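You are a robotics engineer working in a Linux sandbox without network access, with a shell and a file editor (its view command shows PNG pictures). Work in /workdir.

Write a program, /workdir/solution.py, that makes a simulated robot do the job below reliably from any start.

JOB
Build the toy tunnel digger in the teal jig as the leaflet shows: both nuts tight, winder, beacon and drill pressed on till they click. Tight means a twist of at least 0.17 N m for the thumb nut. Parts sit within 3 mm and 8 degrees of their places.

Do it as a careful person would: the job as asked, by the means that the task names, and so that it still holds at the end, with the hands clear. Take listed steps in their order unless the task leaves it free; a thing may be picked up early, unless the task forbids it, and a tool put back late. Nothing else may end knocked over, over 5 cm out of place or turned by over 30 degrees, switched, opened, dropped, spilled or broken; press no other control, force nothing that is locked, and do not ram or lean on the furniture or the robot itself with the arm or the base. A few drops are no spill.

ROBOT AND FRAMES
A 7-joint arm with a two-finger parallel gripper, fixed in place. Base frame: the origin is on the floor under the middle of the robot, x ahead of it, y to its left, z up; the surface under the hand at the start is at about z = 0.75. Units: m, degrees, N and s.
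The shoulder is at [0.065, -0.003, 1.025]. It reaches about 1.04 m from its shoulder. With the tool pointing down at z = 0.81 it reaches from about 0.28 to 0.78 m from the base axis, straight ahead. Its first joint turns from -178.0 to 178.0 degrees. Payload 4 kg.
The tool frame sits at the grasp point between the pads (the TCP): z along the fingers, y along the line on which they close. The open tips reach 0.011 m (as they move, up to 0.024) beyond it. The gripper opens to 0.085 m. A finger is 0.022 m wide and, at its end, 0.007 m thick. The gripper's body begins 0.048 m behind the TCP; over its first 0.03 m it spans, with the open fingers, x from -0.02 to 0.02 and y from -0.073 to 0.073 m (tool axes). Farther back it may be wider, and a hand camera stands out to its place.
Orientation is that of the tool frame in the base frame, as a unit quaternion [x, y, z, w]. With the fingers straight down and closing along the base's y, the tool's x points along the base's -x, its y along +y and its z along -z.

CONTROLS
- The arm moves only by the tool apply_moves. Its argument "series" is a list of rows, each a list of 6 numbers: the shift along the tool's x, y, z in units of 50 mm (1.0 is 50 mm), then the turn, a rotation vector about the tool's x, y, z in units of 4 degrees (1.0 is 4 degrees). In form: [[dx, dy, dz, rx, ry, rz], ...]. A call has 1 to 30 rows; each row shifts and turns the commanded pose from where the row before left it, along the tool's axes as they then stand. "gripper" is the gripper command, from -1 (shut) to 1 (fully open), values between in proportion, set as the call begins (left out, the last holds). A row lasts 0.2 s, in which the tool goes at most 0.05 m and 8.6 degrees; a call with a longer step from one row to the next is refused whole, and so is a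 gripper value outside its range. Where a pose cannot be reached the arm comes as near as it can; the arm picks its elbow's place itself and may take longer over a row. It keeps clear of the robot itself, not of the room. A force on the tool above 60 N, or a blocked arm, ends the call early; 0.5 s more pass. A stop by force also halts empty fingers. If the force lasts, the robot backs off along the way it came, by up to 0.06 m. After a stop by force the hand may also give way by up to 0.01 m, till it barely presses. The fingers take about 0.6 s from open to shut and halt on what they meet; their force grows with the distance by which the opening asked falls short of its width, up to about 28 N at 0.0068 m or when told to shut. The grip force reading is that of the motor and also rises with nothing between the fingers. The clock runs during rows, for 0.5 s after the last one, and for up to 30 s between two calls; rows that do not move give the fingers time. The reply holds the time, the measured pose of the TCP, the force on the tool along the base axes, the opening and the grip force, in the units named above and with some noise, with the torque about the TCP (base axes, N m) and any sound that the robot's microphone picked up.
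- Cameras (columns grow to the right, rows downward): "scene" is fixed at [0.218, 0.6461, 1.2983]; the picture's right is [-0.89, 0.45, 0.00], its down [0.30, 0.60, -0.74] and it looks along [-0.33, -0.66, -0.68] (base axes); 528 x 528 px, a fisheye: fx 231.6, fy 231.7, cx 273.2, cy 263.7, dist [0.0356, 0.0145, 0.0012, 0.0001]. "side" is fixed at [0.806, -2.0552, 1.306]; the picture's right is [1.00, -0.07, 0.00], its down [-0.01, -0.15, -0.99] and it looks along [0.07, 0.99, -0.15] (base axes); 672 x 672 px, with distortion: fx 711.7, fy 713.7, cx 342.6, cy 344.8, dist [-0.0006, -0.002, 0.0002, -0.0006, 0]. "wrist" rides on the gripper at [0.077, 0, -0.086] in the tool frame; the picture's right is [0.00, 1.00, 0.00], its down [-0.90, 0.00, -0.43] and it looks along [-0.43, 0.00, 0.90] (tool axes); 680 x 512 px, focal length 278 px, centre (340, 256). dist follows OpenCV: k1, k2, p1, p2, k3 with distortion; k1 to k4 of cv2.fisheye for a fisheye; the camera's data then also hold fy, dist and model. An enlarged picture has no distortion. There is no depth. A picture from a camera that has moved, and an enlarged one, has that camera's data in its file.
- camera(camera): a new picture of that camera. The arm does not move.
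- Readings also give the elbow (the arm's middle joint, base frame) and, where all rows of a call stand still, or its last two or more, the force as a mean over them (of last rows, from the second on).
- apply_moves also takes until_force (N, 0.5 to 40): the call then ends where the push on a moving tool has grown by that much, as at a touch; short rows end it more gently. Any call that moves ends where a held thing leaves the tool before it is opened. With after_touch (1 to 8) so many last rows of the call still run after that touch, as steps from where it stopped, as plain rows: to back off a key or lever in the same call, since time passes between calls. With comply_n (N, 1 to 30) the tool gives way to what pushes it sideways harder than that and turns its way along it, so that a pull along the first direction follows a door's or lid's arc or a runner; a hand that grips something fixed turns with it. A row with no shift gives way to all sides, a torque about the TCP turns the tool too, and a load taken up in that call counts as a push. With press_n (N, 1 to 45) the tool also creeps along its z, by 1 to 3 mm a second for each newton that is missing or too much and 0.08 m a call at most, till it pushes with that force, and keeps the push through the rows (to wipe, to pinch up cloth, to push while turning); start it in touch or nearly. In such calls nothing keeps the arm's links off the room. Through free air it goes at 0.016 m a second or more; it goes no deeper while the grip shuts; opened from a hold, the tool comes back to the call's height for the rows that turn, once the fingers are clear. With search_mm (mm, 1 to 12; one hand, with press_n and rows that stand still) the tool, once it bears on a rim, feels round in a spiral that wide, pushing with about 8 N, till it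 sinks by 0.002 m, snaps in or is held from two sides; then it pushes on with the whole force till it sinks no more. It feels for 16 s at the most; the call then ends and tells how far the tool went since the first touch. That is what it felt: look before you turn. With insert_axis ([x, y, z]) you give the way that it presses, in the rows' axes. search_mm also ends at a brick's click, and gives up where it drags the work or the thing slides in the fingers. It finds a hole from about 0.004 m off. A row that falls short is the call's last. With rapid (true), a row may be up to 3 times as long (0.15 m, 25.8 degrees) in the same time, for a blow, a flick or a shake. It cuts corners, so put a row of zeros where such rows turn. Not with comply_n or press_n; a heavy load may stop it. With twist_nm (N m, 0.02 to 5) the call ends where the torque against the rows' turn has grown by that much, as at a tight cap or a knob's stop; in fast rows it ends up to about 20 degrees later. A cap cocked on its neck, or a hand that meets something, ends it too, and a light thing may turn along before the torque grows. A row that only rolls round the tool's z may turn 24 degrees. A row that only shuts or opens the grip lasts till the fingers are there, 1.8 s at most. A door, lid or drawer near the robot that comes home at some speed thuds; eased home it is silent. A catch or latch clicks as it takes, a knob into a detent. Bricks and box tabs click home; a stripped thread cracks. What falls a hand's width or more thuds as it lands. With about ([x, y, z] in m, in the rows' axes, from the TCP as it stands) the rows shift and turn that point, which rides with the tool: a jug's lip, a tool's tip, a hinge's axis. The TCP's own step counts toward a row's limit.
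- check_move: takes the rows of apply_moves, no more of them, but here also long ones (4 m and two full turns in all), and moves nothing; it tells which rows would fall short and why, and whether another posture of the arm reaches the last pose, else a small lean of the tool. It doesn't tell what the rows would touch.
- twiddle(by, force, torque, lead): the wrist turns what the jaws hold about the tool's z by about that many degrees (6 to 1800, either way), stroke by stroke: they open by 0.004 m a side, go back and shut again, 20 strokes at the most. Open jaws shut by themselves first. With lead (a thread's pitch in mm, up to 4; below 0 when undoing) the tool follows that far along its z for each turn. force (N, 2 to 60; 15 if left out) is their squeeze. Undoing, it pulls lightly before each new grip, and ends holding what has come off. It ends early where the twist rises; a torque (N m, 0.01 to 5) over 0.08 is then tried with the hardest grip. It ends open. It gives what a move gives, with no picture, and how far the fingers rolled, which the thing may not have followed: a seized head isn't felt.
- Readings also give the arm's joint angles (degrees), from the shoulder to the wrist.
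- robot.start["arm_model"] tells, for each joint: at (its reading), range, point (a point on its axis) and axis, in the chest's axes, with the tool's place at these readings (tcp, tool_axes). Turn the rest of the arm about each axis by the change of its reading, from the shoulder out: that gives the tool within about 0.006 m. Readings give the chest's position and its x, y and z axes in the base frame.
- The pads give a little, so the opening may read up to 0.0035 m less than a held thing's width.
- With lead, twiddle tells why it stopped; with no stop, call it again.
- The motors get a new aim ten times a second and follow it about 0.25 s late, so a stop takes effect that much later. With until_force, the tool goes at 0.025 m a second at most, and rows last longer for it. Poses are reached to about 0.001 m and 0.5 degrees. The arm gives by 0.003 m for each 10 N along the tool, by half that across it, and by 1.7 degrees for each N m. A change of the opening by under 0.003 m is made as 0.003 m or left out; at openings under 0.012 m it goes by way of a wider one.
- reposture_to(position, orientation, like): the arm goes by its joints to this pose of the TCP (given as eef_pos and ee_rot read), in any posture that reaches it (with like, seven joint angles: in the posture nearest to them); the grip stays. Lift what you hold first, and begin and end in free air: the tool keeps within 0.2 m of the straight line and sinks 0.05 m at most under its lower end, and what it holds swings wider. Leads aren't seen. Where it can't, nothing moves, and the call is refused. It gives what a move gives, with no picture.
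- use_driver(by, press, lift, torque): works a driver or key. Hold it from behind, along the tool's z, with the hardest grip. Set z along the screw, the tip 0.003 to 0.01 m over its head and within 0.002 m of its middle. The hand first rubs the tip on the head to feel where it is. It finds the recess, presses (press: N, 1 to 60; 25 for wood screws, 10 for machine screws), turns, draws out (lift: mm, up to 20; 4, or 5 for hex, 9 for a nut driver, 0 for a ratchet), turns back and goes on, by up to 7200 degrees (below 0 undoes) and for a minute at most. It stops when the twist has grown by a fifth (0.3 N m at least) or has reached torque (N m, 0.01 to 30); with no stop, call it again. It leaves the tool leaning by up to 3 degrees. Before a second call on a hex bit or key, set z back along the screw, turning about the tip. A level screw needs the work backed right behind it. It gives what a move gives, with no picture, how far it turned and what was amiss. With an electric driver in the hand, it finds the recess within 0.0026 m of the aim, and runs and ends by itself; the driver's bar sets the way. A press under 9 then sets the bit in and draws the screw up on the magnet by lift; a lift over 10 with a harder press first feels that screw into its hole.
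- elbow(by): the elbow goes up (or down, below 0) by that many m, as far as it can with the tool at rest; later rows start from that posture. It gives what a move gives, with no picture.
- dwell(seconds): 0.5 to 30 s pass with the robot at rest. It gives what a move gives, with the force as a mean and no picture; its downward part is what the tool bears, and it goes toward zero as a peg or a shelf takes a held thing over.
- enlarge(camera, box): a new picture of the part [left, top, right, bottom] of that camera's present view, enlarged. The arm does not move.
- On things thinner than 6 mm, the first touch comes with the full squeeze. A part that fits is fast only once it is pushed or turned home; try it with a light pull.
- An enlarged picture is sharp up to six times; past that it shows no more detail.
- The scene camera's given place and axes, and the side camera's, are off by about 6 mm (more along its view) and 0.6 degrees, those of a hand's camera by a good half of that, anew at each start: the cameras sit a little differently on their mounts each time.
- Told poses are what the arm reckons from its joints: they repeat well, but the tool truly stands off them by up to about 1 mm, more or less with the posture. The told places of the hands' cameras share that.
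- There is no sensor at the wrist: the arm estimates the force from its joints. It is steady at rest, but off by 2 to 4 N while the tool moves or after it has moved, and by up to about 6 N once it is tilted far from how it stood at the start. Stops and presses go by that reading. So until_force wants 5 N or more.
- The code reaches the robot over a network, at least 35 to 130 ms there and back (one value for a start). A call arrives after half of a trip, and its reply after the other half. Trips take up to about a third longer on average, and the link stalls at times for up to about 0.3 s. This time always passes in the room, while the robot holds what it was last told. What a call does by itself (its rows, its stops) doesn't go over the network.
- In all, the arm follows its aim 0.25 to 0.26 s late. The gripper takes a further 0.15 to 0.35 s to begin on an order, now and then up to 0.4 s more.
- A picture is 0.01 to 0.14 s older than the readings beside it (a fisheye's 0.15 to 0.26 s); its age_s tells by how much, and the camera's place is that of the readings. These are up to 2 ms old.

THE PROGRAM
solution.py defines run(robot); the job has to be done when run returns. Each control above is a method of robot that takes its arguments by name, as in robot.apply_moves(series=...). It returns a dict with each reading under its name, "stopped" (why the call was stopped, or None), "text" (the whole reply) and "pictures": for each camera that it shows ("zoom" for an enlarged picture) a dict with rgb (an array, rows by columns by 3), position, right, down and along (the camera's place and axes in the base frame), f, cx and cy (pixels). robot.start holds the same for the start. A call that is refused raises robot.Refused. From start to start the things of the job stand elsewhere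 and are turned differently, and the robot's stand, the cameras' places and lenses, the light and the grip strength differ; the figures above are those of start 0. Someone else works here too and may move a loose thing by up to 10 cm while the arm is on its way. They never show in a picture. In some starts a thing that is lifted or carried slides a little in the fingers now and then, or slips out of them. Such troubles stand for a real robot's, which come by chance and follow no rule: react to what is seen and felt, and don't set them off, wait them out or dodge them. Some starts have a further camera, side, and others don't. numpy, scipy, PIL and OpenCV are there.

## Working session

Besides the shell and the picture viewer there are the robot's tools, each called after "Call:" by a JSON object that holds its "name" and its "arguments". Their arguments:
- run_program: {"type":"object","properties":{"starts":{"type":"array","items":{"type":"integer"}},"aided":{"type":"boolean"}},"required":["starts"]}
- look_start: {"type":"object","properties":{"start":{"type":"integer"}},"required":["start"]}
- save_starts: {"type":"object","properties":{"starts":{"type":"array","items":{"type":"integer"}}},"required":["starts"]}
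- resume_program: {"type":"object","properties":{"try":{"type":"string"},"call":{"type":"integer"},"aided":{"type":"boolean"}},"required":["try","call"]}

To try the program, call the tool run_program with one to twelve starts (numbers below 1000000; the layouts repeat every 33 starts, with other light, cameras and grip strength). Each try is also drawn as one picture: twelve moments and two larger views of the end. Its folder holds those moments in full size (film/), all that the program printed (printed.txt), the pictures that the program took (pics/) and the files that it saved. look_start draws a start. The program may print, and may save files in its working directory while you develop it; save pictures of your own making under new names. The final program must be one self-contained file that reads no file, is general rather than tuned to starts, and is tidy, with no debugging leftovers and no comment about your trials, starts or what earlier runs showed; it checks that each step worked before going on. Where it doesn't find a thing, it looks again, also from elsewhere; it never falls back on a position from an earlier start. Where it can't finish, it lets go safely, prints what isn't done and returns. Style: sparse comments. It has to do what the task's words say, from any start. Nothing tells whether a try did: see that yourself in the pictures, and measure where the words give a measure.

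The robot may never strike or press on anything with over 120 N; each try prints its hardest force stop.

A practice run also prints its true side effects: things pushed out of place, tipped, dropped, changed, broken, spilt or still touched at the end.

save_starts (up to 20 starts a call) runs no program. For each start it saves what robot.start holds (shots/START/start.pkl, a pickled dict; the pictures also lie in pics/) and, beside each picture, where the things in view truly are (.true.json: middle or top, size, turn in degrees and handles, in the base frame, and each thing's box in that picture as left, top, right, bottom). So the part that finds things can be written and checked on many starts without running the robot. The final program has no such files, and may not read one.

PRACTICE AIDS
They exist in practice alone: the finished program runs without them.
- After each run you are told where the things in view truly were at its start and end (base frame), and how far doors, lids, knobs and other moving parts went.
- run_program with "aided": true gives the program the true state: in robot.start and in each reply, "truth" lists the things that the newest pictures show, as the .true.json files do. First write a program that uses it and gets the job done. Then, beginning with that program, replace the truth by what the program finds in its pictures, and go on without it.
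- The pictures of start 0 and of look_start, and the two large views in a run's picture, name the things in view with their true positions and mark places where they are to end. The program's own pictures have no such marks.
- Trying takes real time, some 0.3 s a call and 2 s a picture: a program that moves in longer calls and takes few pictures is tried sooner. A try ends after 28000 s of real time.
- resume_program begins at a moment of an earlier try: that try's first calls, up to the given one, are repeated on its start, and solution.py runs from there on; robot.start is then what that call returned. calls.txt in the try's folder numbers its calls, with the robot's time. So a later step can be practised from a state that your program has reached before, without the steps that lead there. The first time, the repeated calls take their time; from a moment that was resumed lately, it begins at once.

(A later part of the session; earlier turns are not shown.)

```bash
cd /workdir/dev; cat lg.py st.py vs.py; for s in 12 28 32; do echo "=========== $s"; tail -n 45 ../runs/024_start$s/log.txt | cut -c1-230; done
```

```text
import sys,glob,re
# lg.py run: short digest of each start's log
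for d in sorted(glob.glob(f'/workdir/runs/{sys.argv[1]}*')):
    L=open(d+'/log.txt').read().split('\n'); step=''; out=[]
    for l in L:
        if '===' in l: step=l.split('step ')[1].split(' clock')[0]; last=l
        elif re.search('TROUBLE|SLID|DROPPED|NOT SEATED|Error|search |glide|not gripped|grope ',l) or (' plan ' in l and 'False' in l): out.append(f'   [{step}] '+l[:int(sys.argv[2]) if len(sys.argv)>2 else 130])
    print(d.split('/')[-1],last if step else ''); print('\n'.join(out[:int(sys.argv[3]) if len(sys.argv)>3 else 14]))
import sys,glob,re,numpy as np
rows={}
ds=sorted(glob.glob(f'/workdir/runs/{sys.argv[1]}*'))
for d in ds:
    step=None
    for l in open(d+'/log.txt'):
        if '===' in l: step=l.split('step ')[1].split(' clock')[0]
        m=re.search(sys.argv[2],l)
        if m and step: rows.setdefault(step,{}).setdefault(d,[float(x) for x in m.groups()])
print(' '*13,*[d.split('start')[-1].ljust(5*len(next(iter(next(iter(rows.values())).values())))+1) for d in ds])
for s,r in rows.items():
    n=len(next(iter(r.values())))
    print(s.ljust(12),*[('|'+''.join('%5.1f'%x for x in r[d])) if d in r else '|'+' '*5*n for d in ds])
import sys,glob,cv2,numpy as np
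# vs.py run cols [from to]
d=glob.glob(f'/workdir/runs/{sys.argv[1]}')[0]; cols=int(sys.argv[2])
fs=sorted(glob.glob(d+'/v*.jpg'))
if len(sys.argv)==5 and sys.argv[3]=='-': fs=[f for f in fs if int(f.split('/v')[-1][:4]) in map(int,sys.argv[4].split(','))]
elif len(sys.argv)>3: fs=[f for f in fs if int(sys.argv[3])<=int(f.split('/v')[-1][:4])<=int(sys.argv[4])]
W=min(680,1700//cols)
ims=[cv2.resize(cv2.imread(f),(W,W*512//680),interpolation=cv2.INTER_AREA) for f in fs]
while len(ims)%cols: ims.append(ims[0]*0)
cv2.imwrite('/workdir/pics/m.png',np.vstack([np.hstack(ims[i:i+cols]) for i in range(0,len(ims),cols)]))
=========== 12
84 === step 2 axle clock 163.80 real 375.53
84 plan axle 4.06 0.00 0.159 1.91 True tilt 0.00 roll 63.78
87 inspect axle (0.54 0.00) 387 moved (-0.45 -0.33 0.00) 0.103
95 toy chassis 0.596 0.597 689 (-0.226 -0.271 0.00) -0.0476
95 hold 0.54 (-0.15 0.156 -0.015) 0.5 | 0.351 (0.00 0.4 -1.40) 1.30 | 0.334 (-0.4 1.00 -1.60) 2.00 | w 13.90 
95 support chassis 0.601 677 (-0.005 -0.001 0.00) -0.00279 tilt 0.229 posture (0.6 69.00 86.70 0.1)
98 insert (-0.305 -0.25 0.639) force (0.99 0.422 0.7) ()
102 toy chassis 0.682 0.682 860 (0.309 -0.011 0.00) -0.036
102 placed axle 0.334 0.513 268 (-0.00 1.10 0.00) 0.0188 free 0.515 (-0.5 0.3 1.00) (-1.70 1.70 -0.8)
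102 === step 3 motor clock 195.50 real 409.24
102 plan motor 2.95 0.00 0.198 0.75 True tilt 0.00 roll -79.10
106 inspect motor (0.83 0.29) 222 moved (-0.665 0.193 0.00) 0.808
111 TROUBLE the motor slipped out
111 DROPPED motor (-0.211 -0.144 0.075) ()
113 search motor 1 ((0.37 (-40.94 -78.63 0.455)) (0.25 (85.60 42.40 0.49)) (0.24 (65.28 56.79 18.53)))
120 study motor 3 0.0162 (0.22 0.22 0.12 0.05 0.05 0.05 0.04 0.04 0.03) (90.00 (-0.182 -0.226 0.0185))
127 study motor 3 0.0162 (0.06 0.06 0.06 0.05 0.05 0.04 0.04 0.04 0.03) (90.00 (-0.177 -0.0531 0.0177))
133 study motor 3 0.0162 (0.07 0.07 0.07 0.05 0.05 0.05 0.04 0.04 0.03) (90.00 (-0.19 -0.0557 0.0175))
139 study motor 3 0.07 (0.24 0.24 0.18 0.16 0.11 0.11 0.1 0.09 0.09 0.07 0.07 0.06) (53.36 (-0.235 -0.216 0.0358))
142 search motor 1 ((0.41 (-149.97 -40.55 18.54)) (0.4 (-130.81 -20.23 0.494)) (0.39 (-134.66 17.99 18.30)))
149 study motor 3 0.0162 (0.19 0.19 0.19 0.19 0.16 0.16 0.14 0.14 0.14) (0.00 (-0.295 -0.252 0.0326))
158 study motor 3 0.0162 (0.21 0.18 0.18 0.18 0.18 0.17 0.15 0.15 0.13) (90.00 (-0.294 -0.267 0.0172))
166 study motor 3 0.0162 (0.24 0.17 0.17 0.17 0.12 0.12 0.11 0.11 0.08) (90.00 (-0.294 -0.226 0.0171))
175 study motor 3 0.0162 (0.21 0.21 0.21 0.21 0.21 0.2 0.15 0.15 0.14) (0.00 (-0.292 -0.251 0.0319))
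188 search motor 9 ((0.35 (204.98 -216.07 16.47)) (0.35 (204.98 -216.07 16.47)) (0.35 (204.95 -216.06 16.47)))
195 study motor 3 0.0162 (0.15 0.13 0.12 0.11 0.11 0.1 0.07 0.06 0.06 0.06) (164.08 (0.07 -0.192 0.0335))
202 study motor 3 0.0162 (0.16 0.16 0.16 0.12 0.12 0.1 0.1 0.1 0.09) (0.00 (-0.286 -0.253 0.0317))
210 study motor 3 0.0162 (0.03 0.03 0.03 0.02 0.02 0.02 0.02 0.02 0.01) (90.00 (-0.232 -0.124 0.0176))
216 study motor 3 0.0162 (0.07 0.04 0.04 0.04 0.03 0.03 0.02 0.02 0.02) (90.00 (-0.22 -0.115 0.0151))
223 study motor 3 0.07 (0.1 0.04) (90.00 (-0.0582 -0.0853 0.0171))
229 study motor 3 0.07 (0.24 0.04 0.03) (153.68 (0.0717 -0.0864 0.0351))
229 Traceback (most recent call last):
  File "solution.py", line 1882, in run
    w.persist(w.install, STEPS[k])
    ~~~~~~~~~^^^^^^^^^^^^^^^^^^^^^
  File "solution.py", line 1811, in persist
    self.recover()
    ~~~~~~~~~~~~^^
  File "solution.py", line 1535, in recover
    self.search(thing)
    ~~~~~~~~~~~^^^^^^^
  File "solution.py", line 1386, in search
    raise Lost(f'the {thing.name} was not found')
<run_path>.Lost: the motor was not found

=========== 28
103 inspect motor (0.22 0.77) 269 moved (-4.30 -0.6 -0.00) 87.48
103 plan motor 2.75 0.00 0.0785 0.674 True tilt 0.00 roll 31.38
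106 inspect motor (0.76 0.3) 222 moved (0.096 -0.241 -0.00) 0.0899
113 toy chassis 0.617 0.618 822 (-0.08 -0.225 -0.00) 0.0342
113 hold 0.744 (0.186 0.128 0.036) -0.2 | 0.679 (-0.027 0.128 0.304) -0.1 | 0.611 (-0.194 0.131 0.382) 0.00 | w 32.00 
113 support chassis 0.612 828 (-0.001 0.001 -0.00) -0.000515 tilt 0.324 posture (0.6 73.10 67.40 0.2)
116 insert (-0.4 0.4 1.00) force (0.5 -2.00 5.10) ()
120 toy chassis 0.648 0.655 512 (0.345 -0.044 0.00) 0.0257
120 placed motor 0.528 0.516 200 (0.046 -0.013 0.224) 0.0395 free 0.553 (-0.5 0.00 1.00) (0.054 0.132 0.137)
120 === step 4 red gear clock 221.00 real 455.87
120 plan red gear 2.90 0.00 0.0103 0.886 True tilt 0.00 roll 4.14
123 inspect red gear (0.56) 475 moved (-0.193 -0.123 0.00) 0.0483
131 toy chassis 0.76 0.759 459 (-0.047 0.038 0.00) -0.0274
131 hold 0.544 (-0.578 0.198 -0.031) 1.00 | 0.491 (0.032 0.169 -0.879) 0.6 | 0.433 (0.4 0.2 -1.20) 0.1 | w 13.30 
131 support chassis 0.756 463 (0.00 0.00 0.00) -6.92e-06 tilt 0.413 posture (0.6 71.70 50.90 0.2)
134 insert (0.052 -0.218 0.391) force (0.00 -2.30 2.80) ()
138 toy chassis 0.75 0.747 304 (0.6 -1.00 0.00) -0.17
138 placed red gear 0.548 0.546 295 (0.368 -0.336 0.095) -0.0453 free 0.604 (-0.3 -0.1 1.60) (-0.051 -0.236 -0.006)
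138 === step 5 blue gear clock 252.80 real 495.17
138 plan blue gear 3.56 0.00 0.00779 1.56 True tilt 0.00 roll 3.11
141 inspect blue gear (0.59) 365 moved (-0.285 -0.666 0.00) 0.331
147 glide stopped stopped in row 6: the held thing left the tool; the commanded pose is now the measured one (0.267 2.45) (83.60 52.80 -5.20 65.20 4.80 62.00 9.70) ()
147 TROUBLE the blue gear slipped out
147 DROPPED blue gear (-0.201 -0.121 0.074) ()
149 search blue gear 1 ((0.15 (-42.83 40.46 17.33)) (0.15 (-42.83 40.46 17.33)) (0.11 (-42.14 40.71 17.15)))
155 study blue gear 3 0.012 (0.11 0.1 0.1 0.03 0.02 0.02 0.02 0.02 0.01) (119.60 (-0.269 -0.116 0.0102))
161 study blue gear 3 0.012 (0.1 0.1 0.1 0.02 0.01 0.01 0.01 0.01 0.01) (119.60 (-0.267 -0.116 0.0101))
163 search blue gear 1 ((0.13 (-44.86 40.76 17.21)) (0.12 (-42.93 42.24 17.13)) (0.12 (-42.93 42.24 17.13)))
176 search blue gear 9 ((0.1 (-40.13 52.44 17.15)) (0.09 (-51.73 49.99 17.21)) (0.08 (-39.52 43.54 17.17)))
182 study blue gear 3 0.07 (0.00 0.00 0.00 0.00 0.00 0.00 0.00 0.00 0.00) (119.60 (-0.0699 -0.102 0.0101))
188 study blue gear 3 0.07 (0.00 0.00 0.00 0.00 0.00 0.00 0.00 0.00 0.00) (34.60 (0.0721 -0.099 0.0173))
188 Traceback (most recent call last):
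  File "solution.py", line 1882, in run
    w.persist(w.install, STEPS[k])
    ~~~~~~~~~^^^^^^^^^^^^^^^^^^^^^
  File "solution.py", line 1811, in persist
    self.recover()
    ~~~~~~~~~~~~^^
  File "solution.py", line 1535, in recover
    self.search(thing)
    ~~~~~~~~~~~^^^^^^^
  File "solution.py", line 1386, in search
    raise Lost(f'the {thing.name} was not found')
<run_path>.Lost: the blue gear was not found

=========== 32
2 jig (0.317 0.483 0.749) -45.19 (0.499 1786)
3 glide stopped None (0.603 78.44) (84.80 4.80 -16.70 89.00 1.00 66.80 -1.20) ()
4 glide stopped None (0.583 75.94) (106.40 2.90 9.30 90.40 -2.00 67.90 1.20) ()
5 glide stopped None (0.583 75.45) (106.30 3.00 9.30 90.40 -1.80 67.90 0.7) ()
5 Traceback (most recent call last):
  File "solution.py", line 1875, in run
    w.find_jig(); w.measure_up()
                  ~~~~~~~~~~~~^^
  File "solution.py", line 1282, in measure_up
    views = self.sweep()
  File "solution.py", line 1275, in sweep
    if self.gaze(apply(self.jig.pose, (u, 0.01, 0)), 0.5):
       ~~~~~~~~~^^^^^^^^^^^^^^^^^^^^^^^^^^^^^^^^^^^^^^^^^
  File "solution.py", line 1241, in gaze
    self.travel(T)
    ~~~~~~~~~~~^^^
  File "solution.py", line 1233, in travel
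    raise Trouble('the arm was stopped on its way')
<run_path>.Trouble: the arm was stopped on its way
```

```bash
cd /workdir/dev; sed -n 106,112p ../runs/024_start12/replies.txt | cut -c1-520; echo; cat ../runs/024_start32/replies.txt | cut -c1-1200; python vs.py 024_start28 3 149 162
```

```text
106 enlarge {'camera': 'wrist', 'box': [255, 194, 417, 316]} {'stopped': None, '4.20 times; it has an f, cx and cy of its own': ''} '4.20 times; it has an f, cx and cy of its own'
107 apply_moves {'series': 7, 'until_force': 6.0} {'stopped': None, 'clock': 206.2, 'eef_pos': [0.1843, 0.5682, 0.8276], 'ee_rot': [1.0, -0.009, 0.0, 0.001], 'wrist_force': [1.2, -0.5, -0.3], 'torque': [0.09, 0.04, -0.09], 'gripper_width': 0.0459, 'grasp_force': 0.0, 'joint angles': [86.1, 49.0, 16.6, 73.8, -14.6, 59.3, -68.4], 'elbow': [0.087, 0.3181, 1.299], "joints allow a turn about the tool's z of": [130.0, -290.0]} "clock: 206.2\neef_pos: [0.1843, 0.5682, 0.8276]\nee_rot: [1.0, -0.009, 0.0, 0.001]\nwrist_forc
108 apply_moves {'series': 2, 'until_force': 6.0} {'stopped': None, 'clock': 207.2, 'eef_pos': [0.1844, 0.5682, 0.8257], 'ee_rot': [1.0, -0.004, 0.0, 0.001], 'wrist_force': [1.1, -0.4, -0.3], 'torque': [0.1, 0.22, -0.1], 'gripper_width': 0.0459, 'grasp_force': 0.1, 'joint angles': [86.0, 49.1, 16.5, 73.9, -14.5, 59.0, -68.0], 'elbow': [0.0879, 0.3179, 1.2989], "joints allow a turn about the tool's z of": [130.0, -290.0]} "clock: 207.2\neef_pos: [0.1844, 0.5682, 0.8257]\nee_rot: [1.0, -0.004, 0.0, 0.001]\nwrist_forc
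109 apply_moves {'series': 7, 'until_force': 6} {'stopped': None, 'clock': 209.2, 'eef_pos': [0.1838, 0.5677, 0.8058], 'ee_rot': [1.0, -0.004, 0.0, 0.001], 'wrist_force': [1.6, -0.9, 1.3], 'torque': [0.02, 0.21, 0.07], 'gripper_width': 0.0459, 'grasp_force': 0.2, 'joint angles': [85.9, 50.6, 16.1, 75.0, -14.8, 56.6, -67.7], 'elbow': [0.089, 0.3248, 1.2899], "joints allow a turn about the tool's z of": [130.0, -290.0]} "clock: 209.2\neef_pos: [0.1838, 0.5677, 0.8058]\nee_rot: [1.0, -0.004, 0.0, 0.001]\nwrist_force: 
110 apply_moves {'series': 1, 'gripper': -1.0} {'stopped': None, 'clock': 210.9, 'eef_pos': [0.1838, 0.5678, 0.8059], 'ee_rot': [1.0, -0.004, 0.0, 0.001], 'wrist_force': [1.5, -0.7, 1.4], 'mean force': [1.53, -0.81, 1.28], 'torque': [0.03, 0.22, 0.1], 'gripper_width': 0.0319, 'grasp_force': 39.2, 'joint angles': [85.9, 50.6, 16.1, 75.0, -14.8, 56.6, -67.7], 'elbow': [0.089, 0.3248, 1.2899], "joints allow a turn about the tool's z of": [130.0, -290.0]} "clock: 210.9\neef_pos: [0.1838, 0.5678, 0.8059]\nee_rot: [1.0, 
111 apply_moves {'series': 3} {'stopped': 'stopped in row 3: the held thing left the tool; the commanded pose is now the measured one', 'clock': 212.3, 'eef_pos': [0.1837, 0.568, 0.8257], 'ee_rot': [1.0, -0.004, 0.0, 0.001], 'wrist_force': [2.3, 0.0, 0.4], 'torque': [-0.07, 0.25, -0.18], 'gripper_width': 0.0047, 'grasp_force': 37.2, 'joint angles': [86.0, 49.1, 16.3, 74.0, -14.3, 59.0, -68.1], 'elbow': [0.0879, 0.3181, 1.2991], "joints allow a turn about the tool's z of": [130.0, -290.0], 'stopped in row 3': 'the h
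112 apply_moves {'series': 13} {'stopped': None, 'clock': 215.5, 'eef_pos': [0.1777, 0.5472, 1.0207], 'ee_rot': [0.779, 0.627, 0.001, 0.0], 'wrist_force': [1.9, -2.7, -1.7], 'mean force': [1.84, -2.8, -1.28], 'torque': [0.53, 0.35, 0.0], 'gripper_width': 0.0047, 'grasp_force': 37.0, 'joint angles': [76.5, 36.0, -2.5, 60.5, 1.5, 83.4, -0.9], 'elbow': [0.123, 0.2391, 1.365], "joints allow a turn about the tool's z of": [200.0, -200.0]} "clock: 215.5\neef_pos: [0.1777, 0.5472, 1.0207]\nee_rot: [0.779, 0.627, 0.001, 0.

1 apply_moves {'series': 12} {'stopped': None, 'clock': 3.7, 'eef_pos': [-0.0427, 0.4482, 1.1326], 'ee_rot': [0.612, 0.772, 0.107, -0.136], 'wrist_force': [1.7, 0.9, -0.6], 'mean force': [1.58, 0.88, -0.58], 'torque': [-0.18, 0.26, 0.3], 'gripper_width': 0.0853, 'grasp_force': 0.0, 'joint angles': [86.9, 6.3, -17.8, 87.6, 2.4, 66.5, -1.7], 'elbow': [0.0682, 0.044, 1.443], "joints allow a turn about the tool's z of": [0.0, -150.0]} "clock: 3.7\neef_pos: [-0.0427, 0.4482, 1.1326]\nee_rot: [0.612, 0.772, 0.107, -0.136]\nwrist_force: [1.7, 0.9, -0.6]\nmean force: [1.58, 0.88, -0.58]\ntorque: [-0.18, 0.26, 0.3]\ngripper_width: 0.0853\ngrasp_force: 0.0\njoint angles: [86.9, 6.3, -17.8, 87.6, 2.4, 66.5, -1.7]\nelbow: [0.0682, 0.044, 1.443]\njoints allow a turn about the tool's z of: [0.0, -150.0]\nchest position: [-0.0, -0.0001, 1.0248]\nchest axes: [[1.0, 0.0, 0.0], [0.0, 1.0, 0.0], [0.0, 0.0, 1.0]]"
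2 camera {'camera': 'wrist'} {'stopped': None, 'taken': ''} 'taken'
3 apply_moves {'series': 18} {'stopped': None, 'clock': 5.1, 'eef_pos': [-0.0236, 0.44, 1.1334], 'ee_rot': [0.631, 0.757, 0.104, -0.135], 'wrist_force': [0.0, 2.5, -0.5], 'torque': [-0.48, -0.02, 0.19], 'gripper_width': 0.0853, 'grasp_force': 0.1, 'joint angles': [84.8, 4.8, -16.7, 89.0, 1.0, 66.8, -1.2], 'elbow': [0.069, 0.0328, 1.4441], 'out of reach, approached as far as the arm can': "row 1 (row 1: the arm would meet the robot's body; short by 0.018 m and 2.0 degrees)", "joints allow a turn about the tool's z of": [170.0, 0.0]} "clock: 5.1\neef_pos: [-0.0236, 0.44, 1.1334]\nee_rot: [0.631, 0.757, 0.104, -0.135]\nwrist_force: [0.0, 2.5, -0.5]\ntorque: [-0.48, -0.02, 0.19]\ngripper_width: 0.0853\ngrasp_force: 0.1\njoint angles: [84.8, 4.8, -16.7, 89.0, 1.0, 66.8, -1.2]\nelbow: [0.069, 0.0328, 1.4441]\nout of reach, approached as far as the arm can: row 1 (row 1: the arm would meet the robot's body; short by 0.018 m and 2.0 degrees)\njoints allow a turn about the tool's z of: [170.0, 0.0]\nchest position: [-0.0, -0.0001, 1.0248]\nchest axes: [[1.0, 0.0, 0.0], [0.0, 1.0, 0.0], [0.0, 0.0, 1.0]]"
4 apply_moves {'series': 18} {'stopped': None, 'clock': 6.9, 'eef_pos': [-0.0063, 0.4314, 1.1341], 'ee_rot': [0.648, 0.744, 0.1, -0.13], 'wrist_force': [0.5, 1.2, 0.8], 'torque': [-0.42, -0.06, 0.17], 'gripper_width': 0.0853, 'grasp_force': 0.0, 'joint angles': [106.4, 2.9, 9.3, 90.4, -2.0, 67.9, 1.2], 'elbow': [0.059, 0.0229, 1.4449], 'out of reach, approached as far as the arm can': "row 1 (row 1: the arm would meet the robot's body; short by 0.019 m and 2.0 degrees)", "joints allow a turn about the tool's z of": [170.0, -60.0]} "clock: 6.9\neef_pos: [-0.0063, 0.4314, 1.1341]\nee_rot: [0.648, 0.744, 0.1, -0.13]\nwrist_force: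 [0.5, 1.2, 0.8]\ntorque: [-0.42, -0.06, 0.17]\ngripper_width: 0.0853\ngrasp_force: 0.0\njoint angles: [106.4, 2.9, 9.3, 90.4, -2.0, 67.9, 1.2]\nelbow: [0.059, 0.0229, 1.4449]\nout of reach, approached as far as the arm can: row 1 (row 1: the arm would meet the robot's body; short by 0.019 m and 2.0 degrees)\njoints allow a turn about the tool's z of: [170.0, -60.0]\nchest position: [-0.0, -0.0001, 1.0248]\nchest axes: [[1.0, 0.0, -0.0001], [0.0, 1.0, 0.0], [0.0001, 0.0, 1.0]]"
5 apply_moves {'series': 17} {'stopped': None, 'clock': 7.7, 'eef_pos': [-0.0055, 0.4319, 1.1339], 'ee_rot': [0.651, 0.741, 0.1, -0.129], 'wrist_force': [0.1, 0.5, 1.4], 'torque': [-0.28, -0.2, 0.25], 'gripper_width': 0.0853, 'grasp_force': 0.1, 'joint angles': [106.3, 3.0, 9.3, 90.4, -1.8, 67.9, 0.7], 'elbow': [0.0589, 0.0243, 1.4451], 'out of reach, approached as far as the arm can': "row 1 (row 1: the arm would meet the robot's body; short by 0.038 m and 5.0 degrees)", "joints allow a turn about the tool's z of": [170.0, 0.0]} "clock: 7.7\neef_pos: [-0.0055, 0.4319, 1.1339]\nee_rot: [0.651, 0.741, 0.1, -0.129]\nwrist_force: [0.1, 0.5, 1.4]\ntorque: [-0.28, -0.2, 0.25]\ngripper_width: 0.0853\ngrasp_force: 0.1\njoint angles: [106.3, 3.0, 9.3, 90.4, -1.8, 67.9, 0.7]\nelbow: [0.0589, 0.0243, 1.4451]\nout of reach, approached as far as the arm can: row 1 (row 1: the arm would meet the robot's body; short by 0.038 m and 5.0 degrees)\njoints allow a turn about the tool's z of: [170.0, 0.0]\nchest position: [-0.0, -0.0001, 1.0248]\nchest axes: [[1.0, 0.0, 0.0], [0.0, 1.0, 0.0], [0.0, 0.0, 1.0]]"
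```

View /workdir/pics/m.png

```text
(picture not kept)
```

```bash
cd /workdir/dev; awk '/step 11/{f=1} f' ../runs/024_start27/log.txt | cut -c1-210 | head -70
```

```text
493 === step 11 seat clock 905.70 real 1309.18
493 plan seat 8.55 0.9 0.886 0.693 False tilt 24.00 roll 49.34
497 inspect seat (0.89 0.37 0.36 0.27) 109 moved (-1.20 0.1 -0.00) 0.158
505 hold 0.754 (0.294 0.039 0.131) 0.2 | 0.522 (-2.10 -0.00 5.10) -3.40 | 0.601 (-0.1 0.3 1.80) -2.30 | w 24.10 
510 plan seat 4.07 0.00 0.0404 2.03 True tilt 0.00 roll -16.15
514 inspect seat (0.82 0.47 0.54 0.47) 132 moved (-0.017 -0.047 -0.00) 0.0317
522 toy shell 0.714 0.776 218 (0.104 -0.115 0.00) -0.00328
522 hold 0.819 (-0.072 0.351 0.009) -1.20 | 0.737 (-0.008 0.324 0.098) -1.60 | 0.661 (3.90 0.5 6.60) -32.60 | w 24.10 
522 support shell 0.715 220 (-0.003 0.00 0.00) 0.000385 tilt 0.115 posture (0.6 64.70 -69.50 0.1)
525 insert (0.5 1.00 6.30) force (0.9 -2.00 0.3) ()
526   grope stopped in row 2: it sank and bears again, or is held from two sides; 
526   groped (-0.2 -1.90 0.2) force (-0.2 -1.30 0.1) ()
530 toy shell 0.753 0.752 263 (1.00 -0.9 0.00) -0.327
530 placed seat 0.765 0.765 111 (-0.424 -0.474 -0.004) -0.011 free 0.777 (0.244 -0.483 -0.255) (0.00 -2.30 -0.1)
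530 === step 12 cab clock 967.20 real 1368.14
530 plan cab 2.83 0.00 0.0499 0.782 True tilt 0.00 roll 19.95
533 inspect cab (0.62) 391 moved (-0.435 0.185 -0.00) 2.45
540 toy shell 0.724 0.721 217 (0.167 -0.017 0.00) -0.044
540 hold 0.646 (-0.436 0.026 0.056) 0.3 | 0.635 (-0.448 0.028 0.394) 0.3 | 0.576 (-0.861 0.023 0.851) 0.5 | w 44.00 
540 support shell 0.732 216 (0.001 -0.002 0.00) -0.000548 tilt 0.362 posture (0.6 67.80 -69.00 0.4)
543 insert (-0.278 0.685 0.83) force (-2.00 -2.80 5.00) ()
547 toy shell 0.82 0.82 117 (-0.459 0.227 0.00) 0.0187
547 placed cab 0.829 0.819 358 (-0.158 0.432 -0.081) 0.075 free 0.844 (-0.433 0.416 -0.322) (-0.033 0.202 0.104)
547 === step 13 beacon clock 996.50 real 1398.20
547 plan beacon 3.07 0.00 0.0164 1.05 True tilt 0.00 roll -6.56
550 inspect beacon (0.89) 80 moved (-0.95 0.02 0.00) 6.29e-09
557 glide stopped stopped in row 6: the held thing left the tool; the commanded pose is now the measured one (0.0632 8.33) (12.30 41.10 -10.40 69.70 7.50 69.70 -1.70) (heard: thud)
557 TROUBLE the beacon slipped out
557 DROPPED beacon (0.113 -0.027 0.176) (heard: thud)
559 search beacon 1 ()
566 study beacon 3 0.07 (0.05 0.05 0.05 0.00 0.00 0.00 0.00) (25.72 (0.106 0.0131 0.0341))
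568 search beacon 1 ()
580 search beacon 9 ((0.58 (271.98 -49.85 8.29)) (0.58 (271.93 -49.83 8.28)) (0.58 (271.95 -49.84 8.28)))
587 study beacon 3 0.012 (0.65 0.65 0.65 0.26) (90.00 (0.335 0.138 0.00909))
587 plan beacon 13.51 2.68 1.07 0.198 False tilt 36.00 roll -53.27
590 inspect beacon (0.9 0.28 0.35 0.26) 73 moved (0.101 0.457 0.00) 0.333
598 hold 0.837 (-1.40 -0.5 -0.2) -1.30 | 0.757 (0.256 -0.283 -0.97) -3.80 | 0.516 (-3.70 -0.3 -2.10) 8.10 | w 19.60 
603 plan beacon 7.56 1.20 0.785 3.58 True tilt 42.00 roll 34.13
607 inspect beacon (0.87 0.24 0.68 0.25) 80 moved (-5.30 -1.40 0.00) 0.393
607 plan beacon 7.56 1.20 0.784 3.58 True tilt 42.00 roll 33.63
610 inspect beacon (0.87 0.25 0.67 0.24) 80 moved (0.201 -0.056 0.00) 0.322
619 toy shell 0.714 0.713 50 (0.242 -0.012 0.00) 0.104
619 hold 0.468 (0.631 0.377 0.685) -0.2 | 0.256 (-3.30 0.3 1.10) 10.40 | 0.469 (-6.30 0.8 -2.40) 24.60 | w 17.60 SLID
621 toy shell 0.529 0.531 238 (-0.03 0.162 0.00) 0.0973
621 hold 0.446 (-0.591 -0.356 -0.255) -1.40 | 0.349 (1.20 -0.2 -3.00) -2.90 | 0.49 (-1.10 -0.4 2.70) -4.30 | w 17.60 SLID
621 support cab 0.762 231 (0.062 0.159 -0.00) -0.409 tilt 23.29 posture (0.6 66.50 -109.10 25.30)
625 insert (0.4 0.3 9.50) force (1.50 -0.6 0.9) ()
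626   grope 
627   groped (2.70 -3.20 8.70) force (0.085 -0.92 -0.9) ()
630 toy shell 0.368 0.648 119 (-0.1 1.60 0.00) 1.27
630 hold 0.535 (0.487 0.235 0.258) -0.9 | 0.549 (-0.4 0.2 2.10) -1.70 | 0.47 (-1.60 0.4 2.40) 1.20 | w 17.60 SLID
630 support cab 0.25 85 (-0.173 -0.309 0.00) 0.147 tilt 27.36 posture (0.6 75.70 -108.60 27.50)
633 insert (-0.3 0.8 5.90) force (-1.10 -0.6 1.40) ()
634   grope 
635   groped (0.8 -1.90 11.20) force (-0.00 -1.60 -1.40) ()
638 toy shell 0.474 0.506 130 (-0.95 -0.532 0.00) -1.04
638 hold 0.662 (0.351 -0.031 0.196) 0.3 | 0.583 (0.201 -0.03 0.647) -0.1 | 0.316 (3.50 0.1 0.3) -8.30 | w 17.60 
638 support cab 0.278 82 (-0.252 0.539 0.00) 0.266 tilt 29.47 posture (0.6 75.50 -109.40 29.80)
641 insert (0.3 0.2 5.90) force (0.5 -1.10 1.80) ()
642   grope 
643   groped (-2.60 0.5 10.80) force (-0.1 -1.10 -0.8) ()
646 toy shell 0.574 0.574 135 (-0.196 0.249 -0.00) 0.651
646 hold 0.658 (-0.111 -0.103 -0.064) 0.00 | 0.609 (0.409 -0.081 0.283) -2.10 | 0.295 (3.10 0.00 -0.1) -8.60 | w 17.60 
646 support cab 0.292 85 (0.17 -0.127 0.00) -0.178 tilt 28.90 posture (0.6 75.40 -109.70 29.20)
649 insert (0.6 1.20 5.70) force (0.6 -1.60 1.70) ()
650   grope 
651   groped (1.90 -0.5 10.90) force (0.9 -1.10 -0.9) ()
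652 TROUBLE the beacon does not go in
654 hold 0.819 (-0.079 0.095 -0.05) 0.4 | 0.67 (0.532 0.051 -0.96) 0.3 | 0.616 (-0.178 0.197 -0.497) 1.40 | w 17.60 
659 plan beacon 3.06 0.00 0.00479 1.05 True tilt 0.00 roll 1.92
```

```bash
cd /workdir/dev; python lg.py 024 150 12 | grep -v "^$" | cut -c1-170 | head -120; python vs.py 024_start27 3 - 610,619,621,630,638,646
```

```text
024_start12 102 === step 3 motor clock 195.50 real 409.24
   [0 chassis] 28 plan chassis 8.94 2.80 0.694 0.428 False tilt 12.00 roll 11.54
   [3 motor] 111 TROUBLE the motor slipped out
   [3 motor] 111 DROPPED motor (-0.211 -0.144 0.075) ()
   [3 motor] 113 search motor 1 ((0.37 (-40.94 -78.63 0.455)) (0.25 (85.60 42.40 0.49)) (0.24 (65.28 56.79 18.53)))
   [3 motor] 142 search motor 1 ((0.41 (-149.97 -40.55 18.54)) (0.4 (-130.81 -20.23 0.494)) (0.39 (-134.66 17.99 18.30)))
   [3 motor] 188 search motor 9 ((0.35 (204.98 -216.07 16.47)) (0.35 (204.98 -216.07 16.47)) (0.35 (204.95 -216.06 16.47)))
024_start17 551 === step 16 drill clock 958.70 real 1359.18
   [] 30 search blue gear 1 ((0.37 (-0.0894 0.0484 0.0518)) (0.37 (-0.12 0.0228 0.0378)) (0.37 (-0.12 0.0228 0.0378)))
   [10 winder] 431   grope 
   [10 winder] 442   grope stopped in row 2: it sank and bears again, or is held from two sides; 
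   [11 seat] 453 search seat 1 ((0.56 (59.04 -10.15 -0.91)) (0.56 (59.04 -10.15 -0.91)) (0.52 (51.12 -1.29 12.83)))
024_start18 657 === step 16 drill clock 1165.70 real 1585.99
   [0 chassis] 28 plan chassis 10.13 3.10 0.713 0.637 False tilt 24.00 roll 0.113
   [3 motor] 116   grope stopped in row 2: it sank and bears again, or is held from two sides; 
   [7 shell] 176 plan shell 7.20 0.6 0.879 0.623 False tilt 24.00 roll 19.62
   [9 nut] 351 glide stopped None (0.00947 0.323) (63.90 74.90 -0.9 1.90 0.9 103.20 72.20) ()
   [9 nut] 352 glide stopped None (0.00684 0.391) (63.90 74.70 0.8 2.50 -0.8 102.40 71.70) ()
   [9 nut] 353 glide stopped None (0.00772 0.303) (64.00 75.30 1.40 1.10 -1.30 103.50 72.20) ()
   [9 nut] 353 TROUBLE the arm was stopped on its way
   [9 nut] 375 glide stopped None (0.00856 0.288) (64.10 74.90 1.60 2.10 -1.50 102.80 71.00) ()
   [9 nut] 376 glide stopped None (0.00921 0.288) (64.10 74.70 2.50 2.00 -2.40 103.00 71.00) ()
   [9 nut] 377 glide stopped None (0.00801 0.368) (64.00 74.90 1.90 2.00 -1.90 102.80 71.00) ()
   [9 nut] 377 TROUBLE the arm was stopped on its way
   [9 nut] 394   grope 
024_start21 593 === step 16 drill clock 1015.00 real 1412.31
   [6 shaft] 153   grope stopped in row 2: it sank and bears again, or is held from two sides; 
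   [7 shell] 157 plan shell 8.80 1.90 1.29 0.858 False tilt 36.00 roll -113.81
   [11 seat] 510   grope 
   [12 cab] 532 hold 0.62 (-0.157 -0.741 -0.02) 0.1 | 0.675 (-0.523 -0.855 0.97) 0.1 | 0.626 (-0.8 -0.9 1.20) 0.4 | w 43.90 SLID
024_start24 511 === step 16 drill clock 861.70 real 1265.42
   [7 shell] 163 hold 0.502 (0.182 0.126 -0.026) -0.4 | 0.556 (0.183 0.323 -0.92) 1.00 | 0.426 (1.10 0.3 -1.40) 0.7 | w 55.90 SLID
   [12 cab] 446 hold 0.493 (-0.246 0.94 -0.019) 0.8 | 0.499 (0.2 1.00 -1.10) 0.4 | 0.346 (0.5 1.00 -1.40) 0.3 | w 44.10 SLID
024_start25 568 === step 16 drill clock 966.50 real 1361.38
   [] 31 search red gear 1 ((0.38 (-0.297 0.583 0.557)) (0.37 (-0.301 0.579 0.557)) (0.37 (-0.301 0.579 0.557)))
   [3 motor] 105 hold 0.713 (-0.785 0.233 -0.053) 1.20 | 0.714 (0.1 0.3 -1.10) 0.7 | 0.494 (0.5 0.3 -1.40) 0.3 | w 31.90 SLID
   [10 winder] 460 hold 0.406 (0.17 0.259 0.036) 1.00 | 0.417 (-0.5 0.2 2.20) 1.80 | 0.331 (-4.30 0.6 6.50) 3.90 | w 5.30 SLID
   [10 winder] 467   grope 
   [12 cab] 505 hold 0.603 (-0.316 -0.455 -0.017) 0.7 | 0.617 (0.091 -0.432 -0.837) 0.3 | 0.536 (0.18 -0.439 -0.93) 0.3 | w 44.10 SLID
   [16 drill] 580 hold 0.446 (1.80 0.1 -0.3) 0.00 | 0.5 (-0.1 -0.1 -1.10) 9.00 | 0.267 (-6.80 1.30 5.00) 26.30 | w 70.70 SLID
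024_start27 547 === step 13 beacon clock 996.50 real 1398.20
   [0 chassis] 39 hold 0.403 (0.016 0.029 0.025) -1.10 | 0.483 (-0.1 0.1 2.80) 0.3 | 0.425 (-0.2 0.00 2.60) 0.1 | w 56.00 SLID
   [1 axle] 57 glide stopped stopped in row 5: the held thing left the tool; the commanded pose is now the measured one (0.165 140.66) (49.40 34.00 -3.10 92.80 1.
   [1 axle] 57 TROUBLE the axle slipped out
   [1 axle] 57 DROPPED axle (-0.205 -0.049 0.127) ()
   [1 axle] 59 search axle 1 ((0.58 (-32.84 6.67 26.50)) (0.57 (-32.53 6.78 26.96)) (0.57 (-32.53 6.78 26.96)))
   [1 axle] 74 glide stopped stopped in row 3: the held thing left the tool; the commanded pose is now the measured one (0.177 134.42) (49.60 33.60 -4.20 95.00 2.
   [1 axle] 74 TROUBLE the axle slipped out
   [1 axle] 74 DROPPED axle (-0.213 -0.06 0.121) ()
   [1 axle] 76 search axle 1 ((0.63 (-11.14 -11.06 26.43)) (0.63 (-11.14 -11.06 26.43)) (0.63 (-10.90 -10.96 26.86)))
   [7 shell] 203 glide stopped stopped in row 4: the held thing left the tool; the commanded pose is now the measured one (0.247 2.10) (15.10 62.00 19.90 35.50 -17
   [7 shell] 203 TROUBLE the shell slipped out
   [7 shell] 203 DROPPED shell (0.244 0.027 0.127) ()
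024_start28 138 === step 5 blue gear clock 252.80 real 495.17
   [] 31 search red gear 1 ((0.39 (-0.762 -0.373 0.854)) (0.39 (-0.749 -0.378 0.837)) (0.39 (-0.737 -0.367 0.834)))
   [] 40 search blue gear 1 ((0.37 (-0.644 -0.555 0.721)) (0.37 (-0.631 -0.555 0.719)) (0.11 (-7.67 -5.03 17.20)))
   [2 axle] 93 hold 0.233 (0.064 0.179 -0.00) 0.4 | 0.293 (0.1 -0.3 10.80) -7.40 | 0.392 (-0.8 0.2 2.70) -0.7 | w 13.90 SLID
   [5 blue gear] 147 glide stopped stopped in row 6: the held thing left the tool; the commanded pose is now the measured one (0.267 2.45) (83.60 52.80 -5.20 65.20 4.8
   [5 blue gear] 147 TROUBLE the blue gear slipped out
   [5 blue gear] 147 DROPPED blue gear (-0.201 -0.121 0.074) ()
   [5 blue gear] 149 search blue gear 1 ((0.15 (-42.83 40.46 17.33)) (0.15 (-42.83 40.46 17.33)) (0.11 (-42.14 40.71 17.15)))
   [5 blue gear] 163 search blue gear 1 ((0.13 (-44.86 40.76 17.21)) (0.12 (-42.93 42.24 17.13)) (0.12 (-42.93 42.24 17.13)))
   [5 blue gear] 176 search blue gear 9 ((0.1 (-40.13 52.44 17.15)) (0.09 (-51.73 49.99 17.21)) (0.08 (-39.52 43.54 17.17)))
024_start29 521 === step 16 drill clock 907.30 real 1300.54
   [2 axle] 75 hold 0.169 (-0.173 -0.004 -0.002) -0.2 | 0.171 (0.009 0.245 0.361) 2.50 | 0.4 (7.30 0.2 4.00) -10.40 | w 14.00 SLID
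   [10 winder] 424   grope stopped in row 2: it sank and bears again, or is held from two sides; 
024_start30 540 === step 16 drill clock 955.20 real 1362.12
   [4 red gear] 109 not gripped (0.000415 0.409) 0.00
   [4 red gear] 111 TROUBLE the red gear was not gripped
   [4 red gear] 116 search red gear 1 ((0.36 (21.42 -57.39 0.348)) (0.36 (21.42 -57.39 0.348)) (0.12 (26.40 -68.75 12.49)))
   [10 winder] 439   grope stopped in row 2: it sank and bears again, or is held from two sides; 
   [11 seat] 462   grope stopped in row 2: it sank and bears again, or is held from two sides; 
   [16 drill] 542 glide stopped None (0.0403 3.88) (28.10 71.70 -11.50 23.90 0.5 117.10 -71.00) ()
   [16 drill] 543 glide stopped None (0.0523 4.13) (28.10 70.40 -11.50 24.50 0.4 117.60 -71.10) ()
   [16 drill] 544 glide stopped None (0.0602 4.40) (28.00 69.10 -11.50 25.60 0.4 117.10 -71.20) ()
   [16 drill] 544 TROUBLE the arm was stopped on its way
   [16 drill] 545 glide stopped None (0.0678 4.34) (28.00 68.50 -11.50 25.60 0.3 117.70 -71.30) ()
   [16 drill] 546 glide stopped None (0.075 4.40) (28.00 67.90 -11.50 25.60 0.2 118.20 -71.40) ()
024_start32 
   [] 3 glide stopped None (0.603 78.44) (84.80 4.80 -16.70 89.00 1.00 66.80 -1.20) ()
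   [] 4 glide stopped None (0.583 75.94) (106.40 2.90 9.30 90.40 -2.00 67.90 1.20) ()
   [] 5 glide stopped None (0.583 75.45) (106.30 3.00 9.30 90.40 -1.80 67.90 0.7) ()
024_start5 530 === step 16 drill clock 920.60 real 1294.37
   [] 31 search red gear 1 ((0.41 (-0.56 0.233 0.722)) (0.41 (-0.566 0.25 0.737)) (0.4 (-0.564 0.248 0.73)))
   [10 winder] 413 glide stopped None (0.00864 0.696) (20.30 69.80 25.30 24.80 -24.10 87.50 -83.10) ()
   [10 winder] 426 hold 0.494 (-0.557 -0.614 -0.001) -0.8 | 0.604 (0.00 -0.4 -1.00) -2.20 | 0.528 (-2.00 -0.8 0.00) -0.00 | w 4.70 SLID
   [11 seat] 453   grope stopped in row 2: it sank and bears again, or is held from two sides; 
   [12 cab] 472   grope stopped in row 2: it sank and bears again, or is held from two sides; 
   [16 drill] 532 glide stopped None (0.0204 0.881) (28.90 74.50 -4.90 20.50 -4.90 117.80 -73.00) ()
   [16 drill] 533 glide stopped None (0.0464 1.15) (27.60 71.40 -11.20 23.40 0.1 117.80 -74.70) ()
   [16 drill] 534 glide stopped None (0.0592 2.22) (25.90 70.30 -19.60 24.00 6.60 117.60 -77.20) ()
   [16 drill] 534 TROUBLE the arm was stopped on its way
   [16 drill] 535 glide stopped None (0.0675 2.76) (26.80 68.70 -13.70 25.10 1.50 117.30 -75.80) ()
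```

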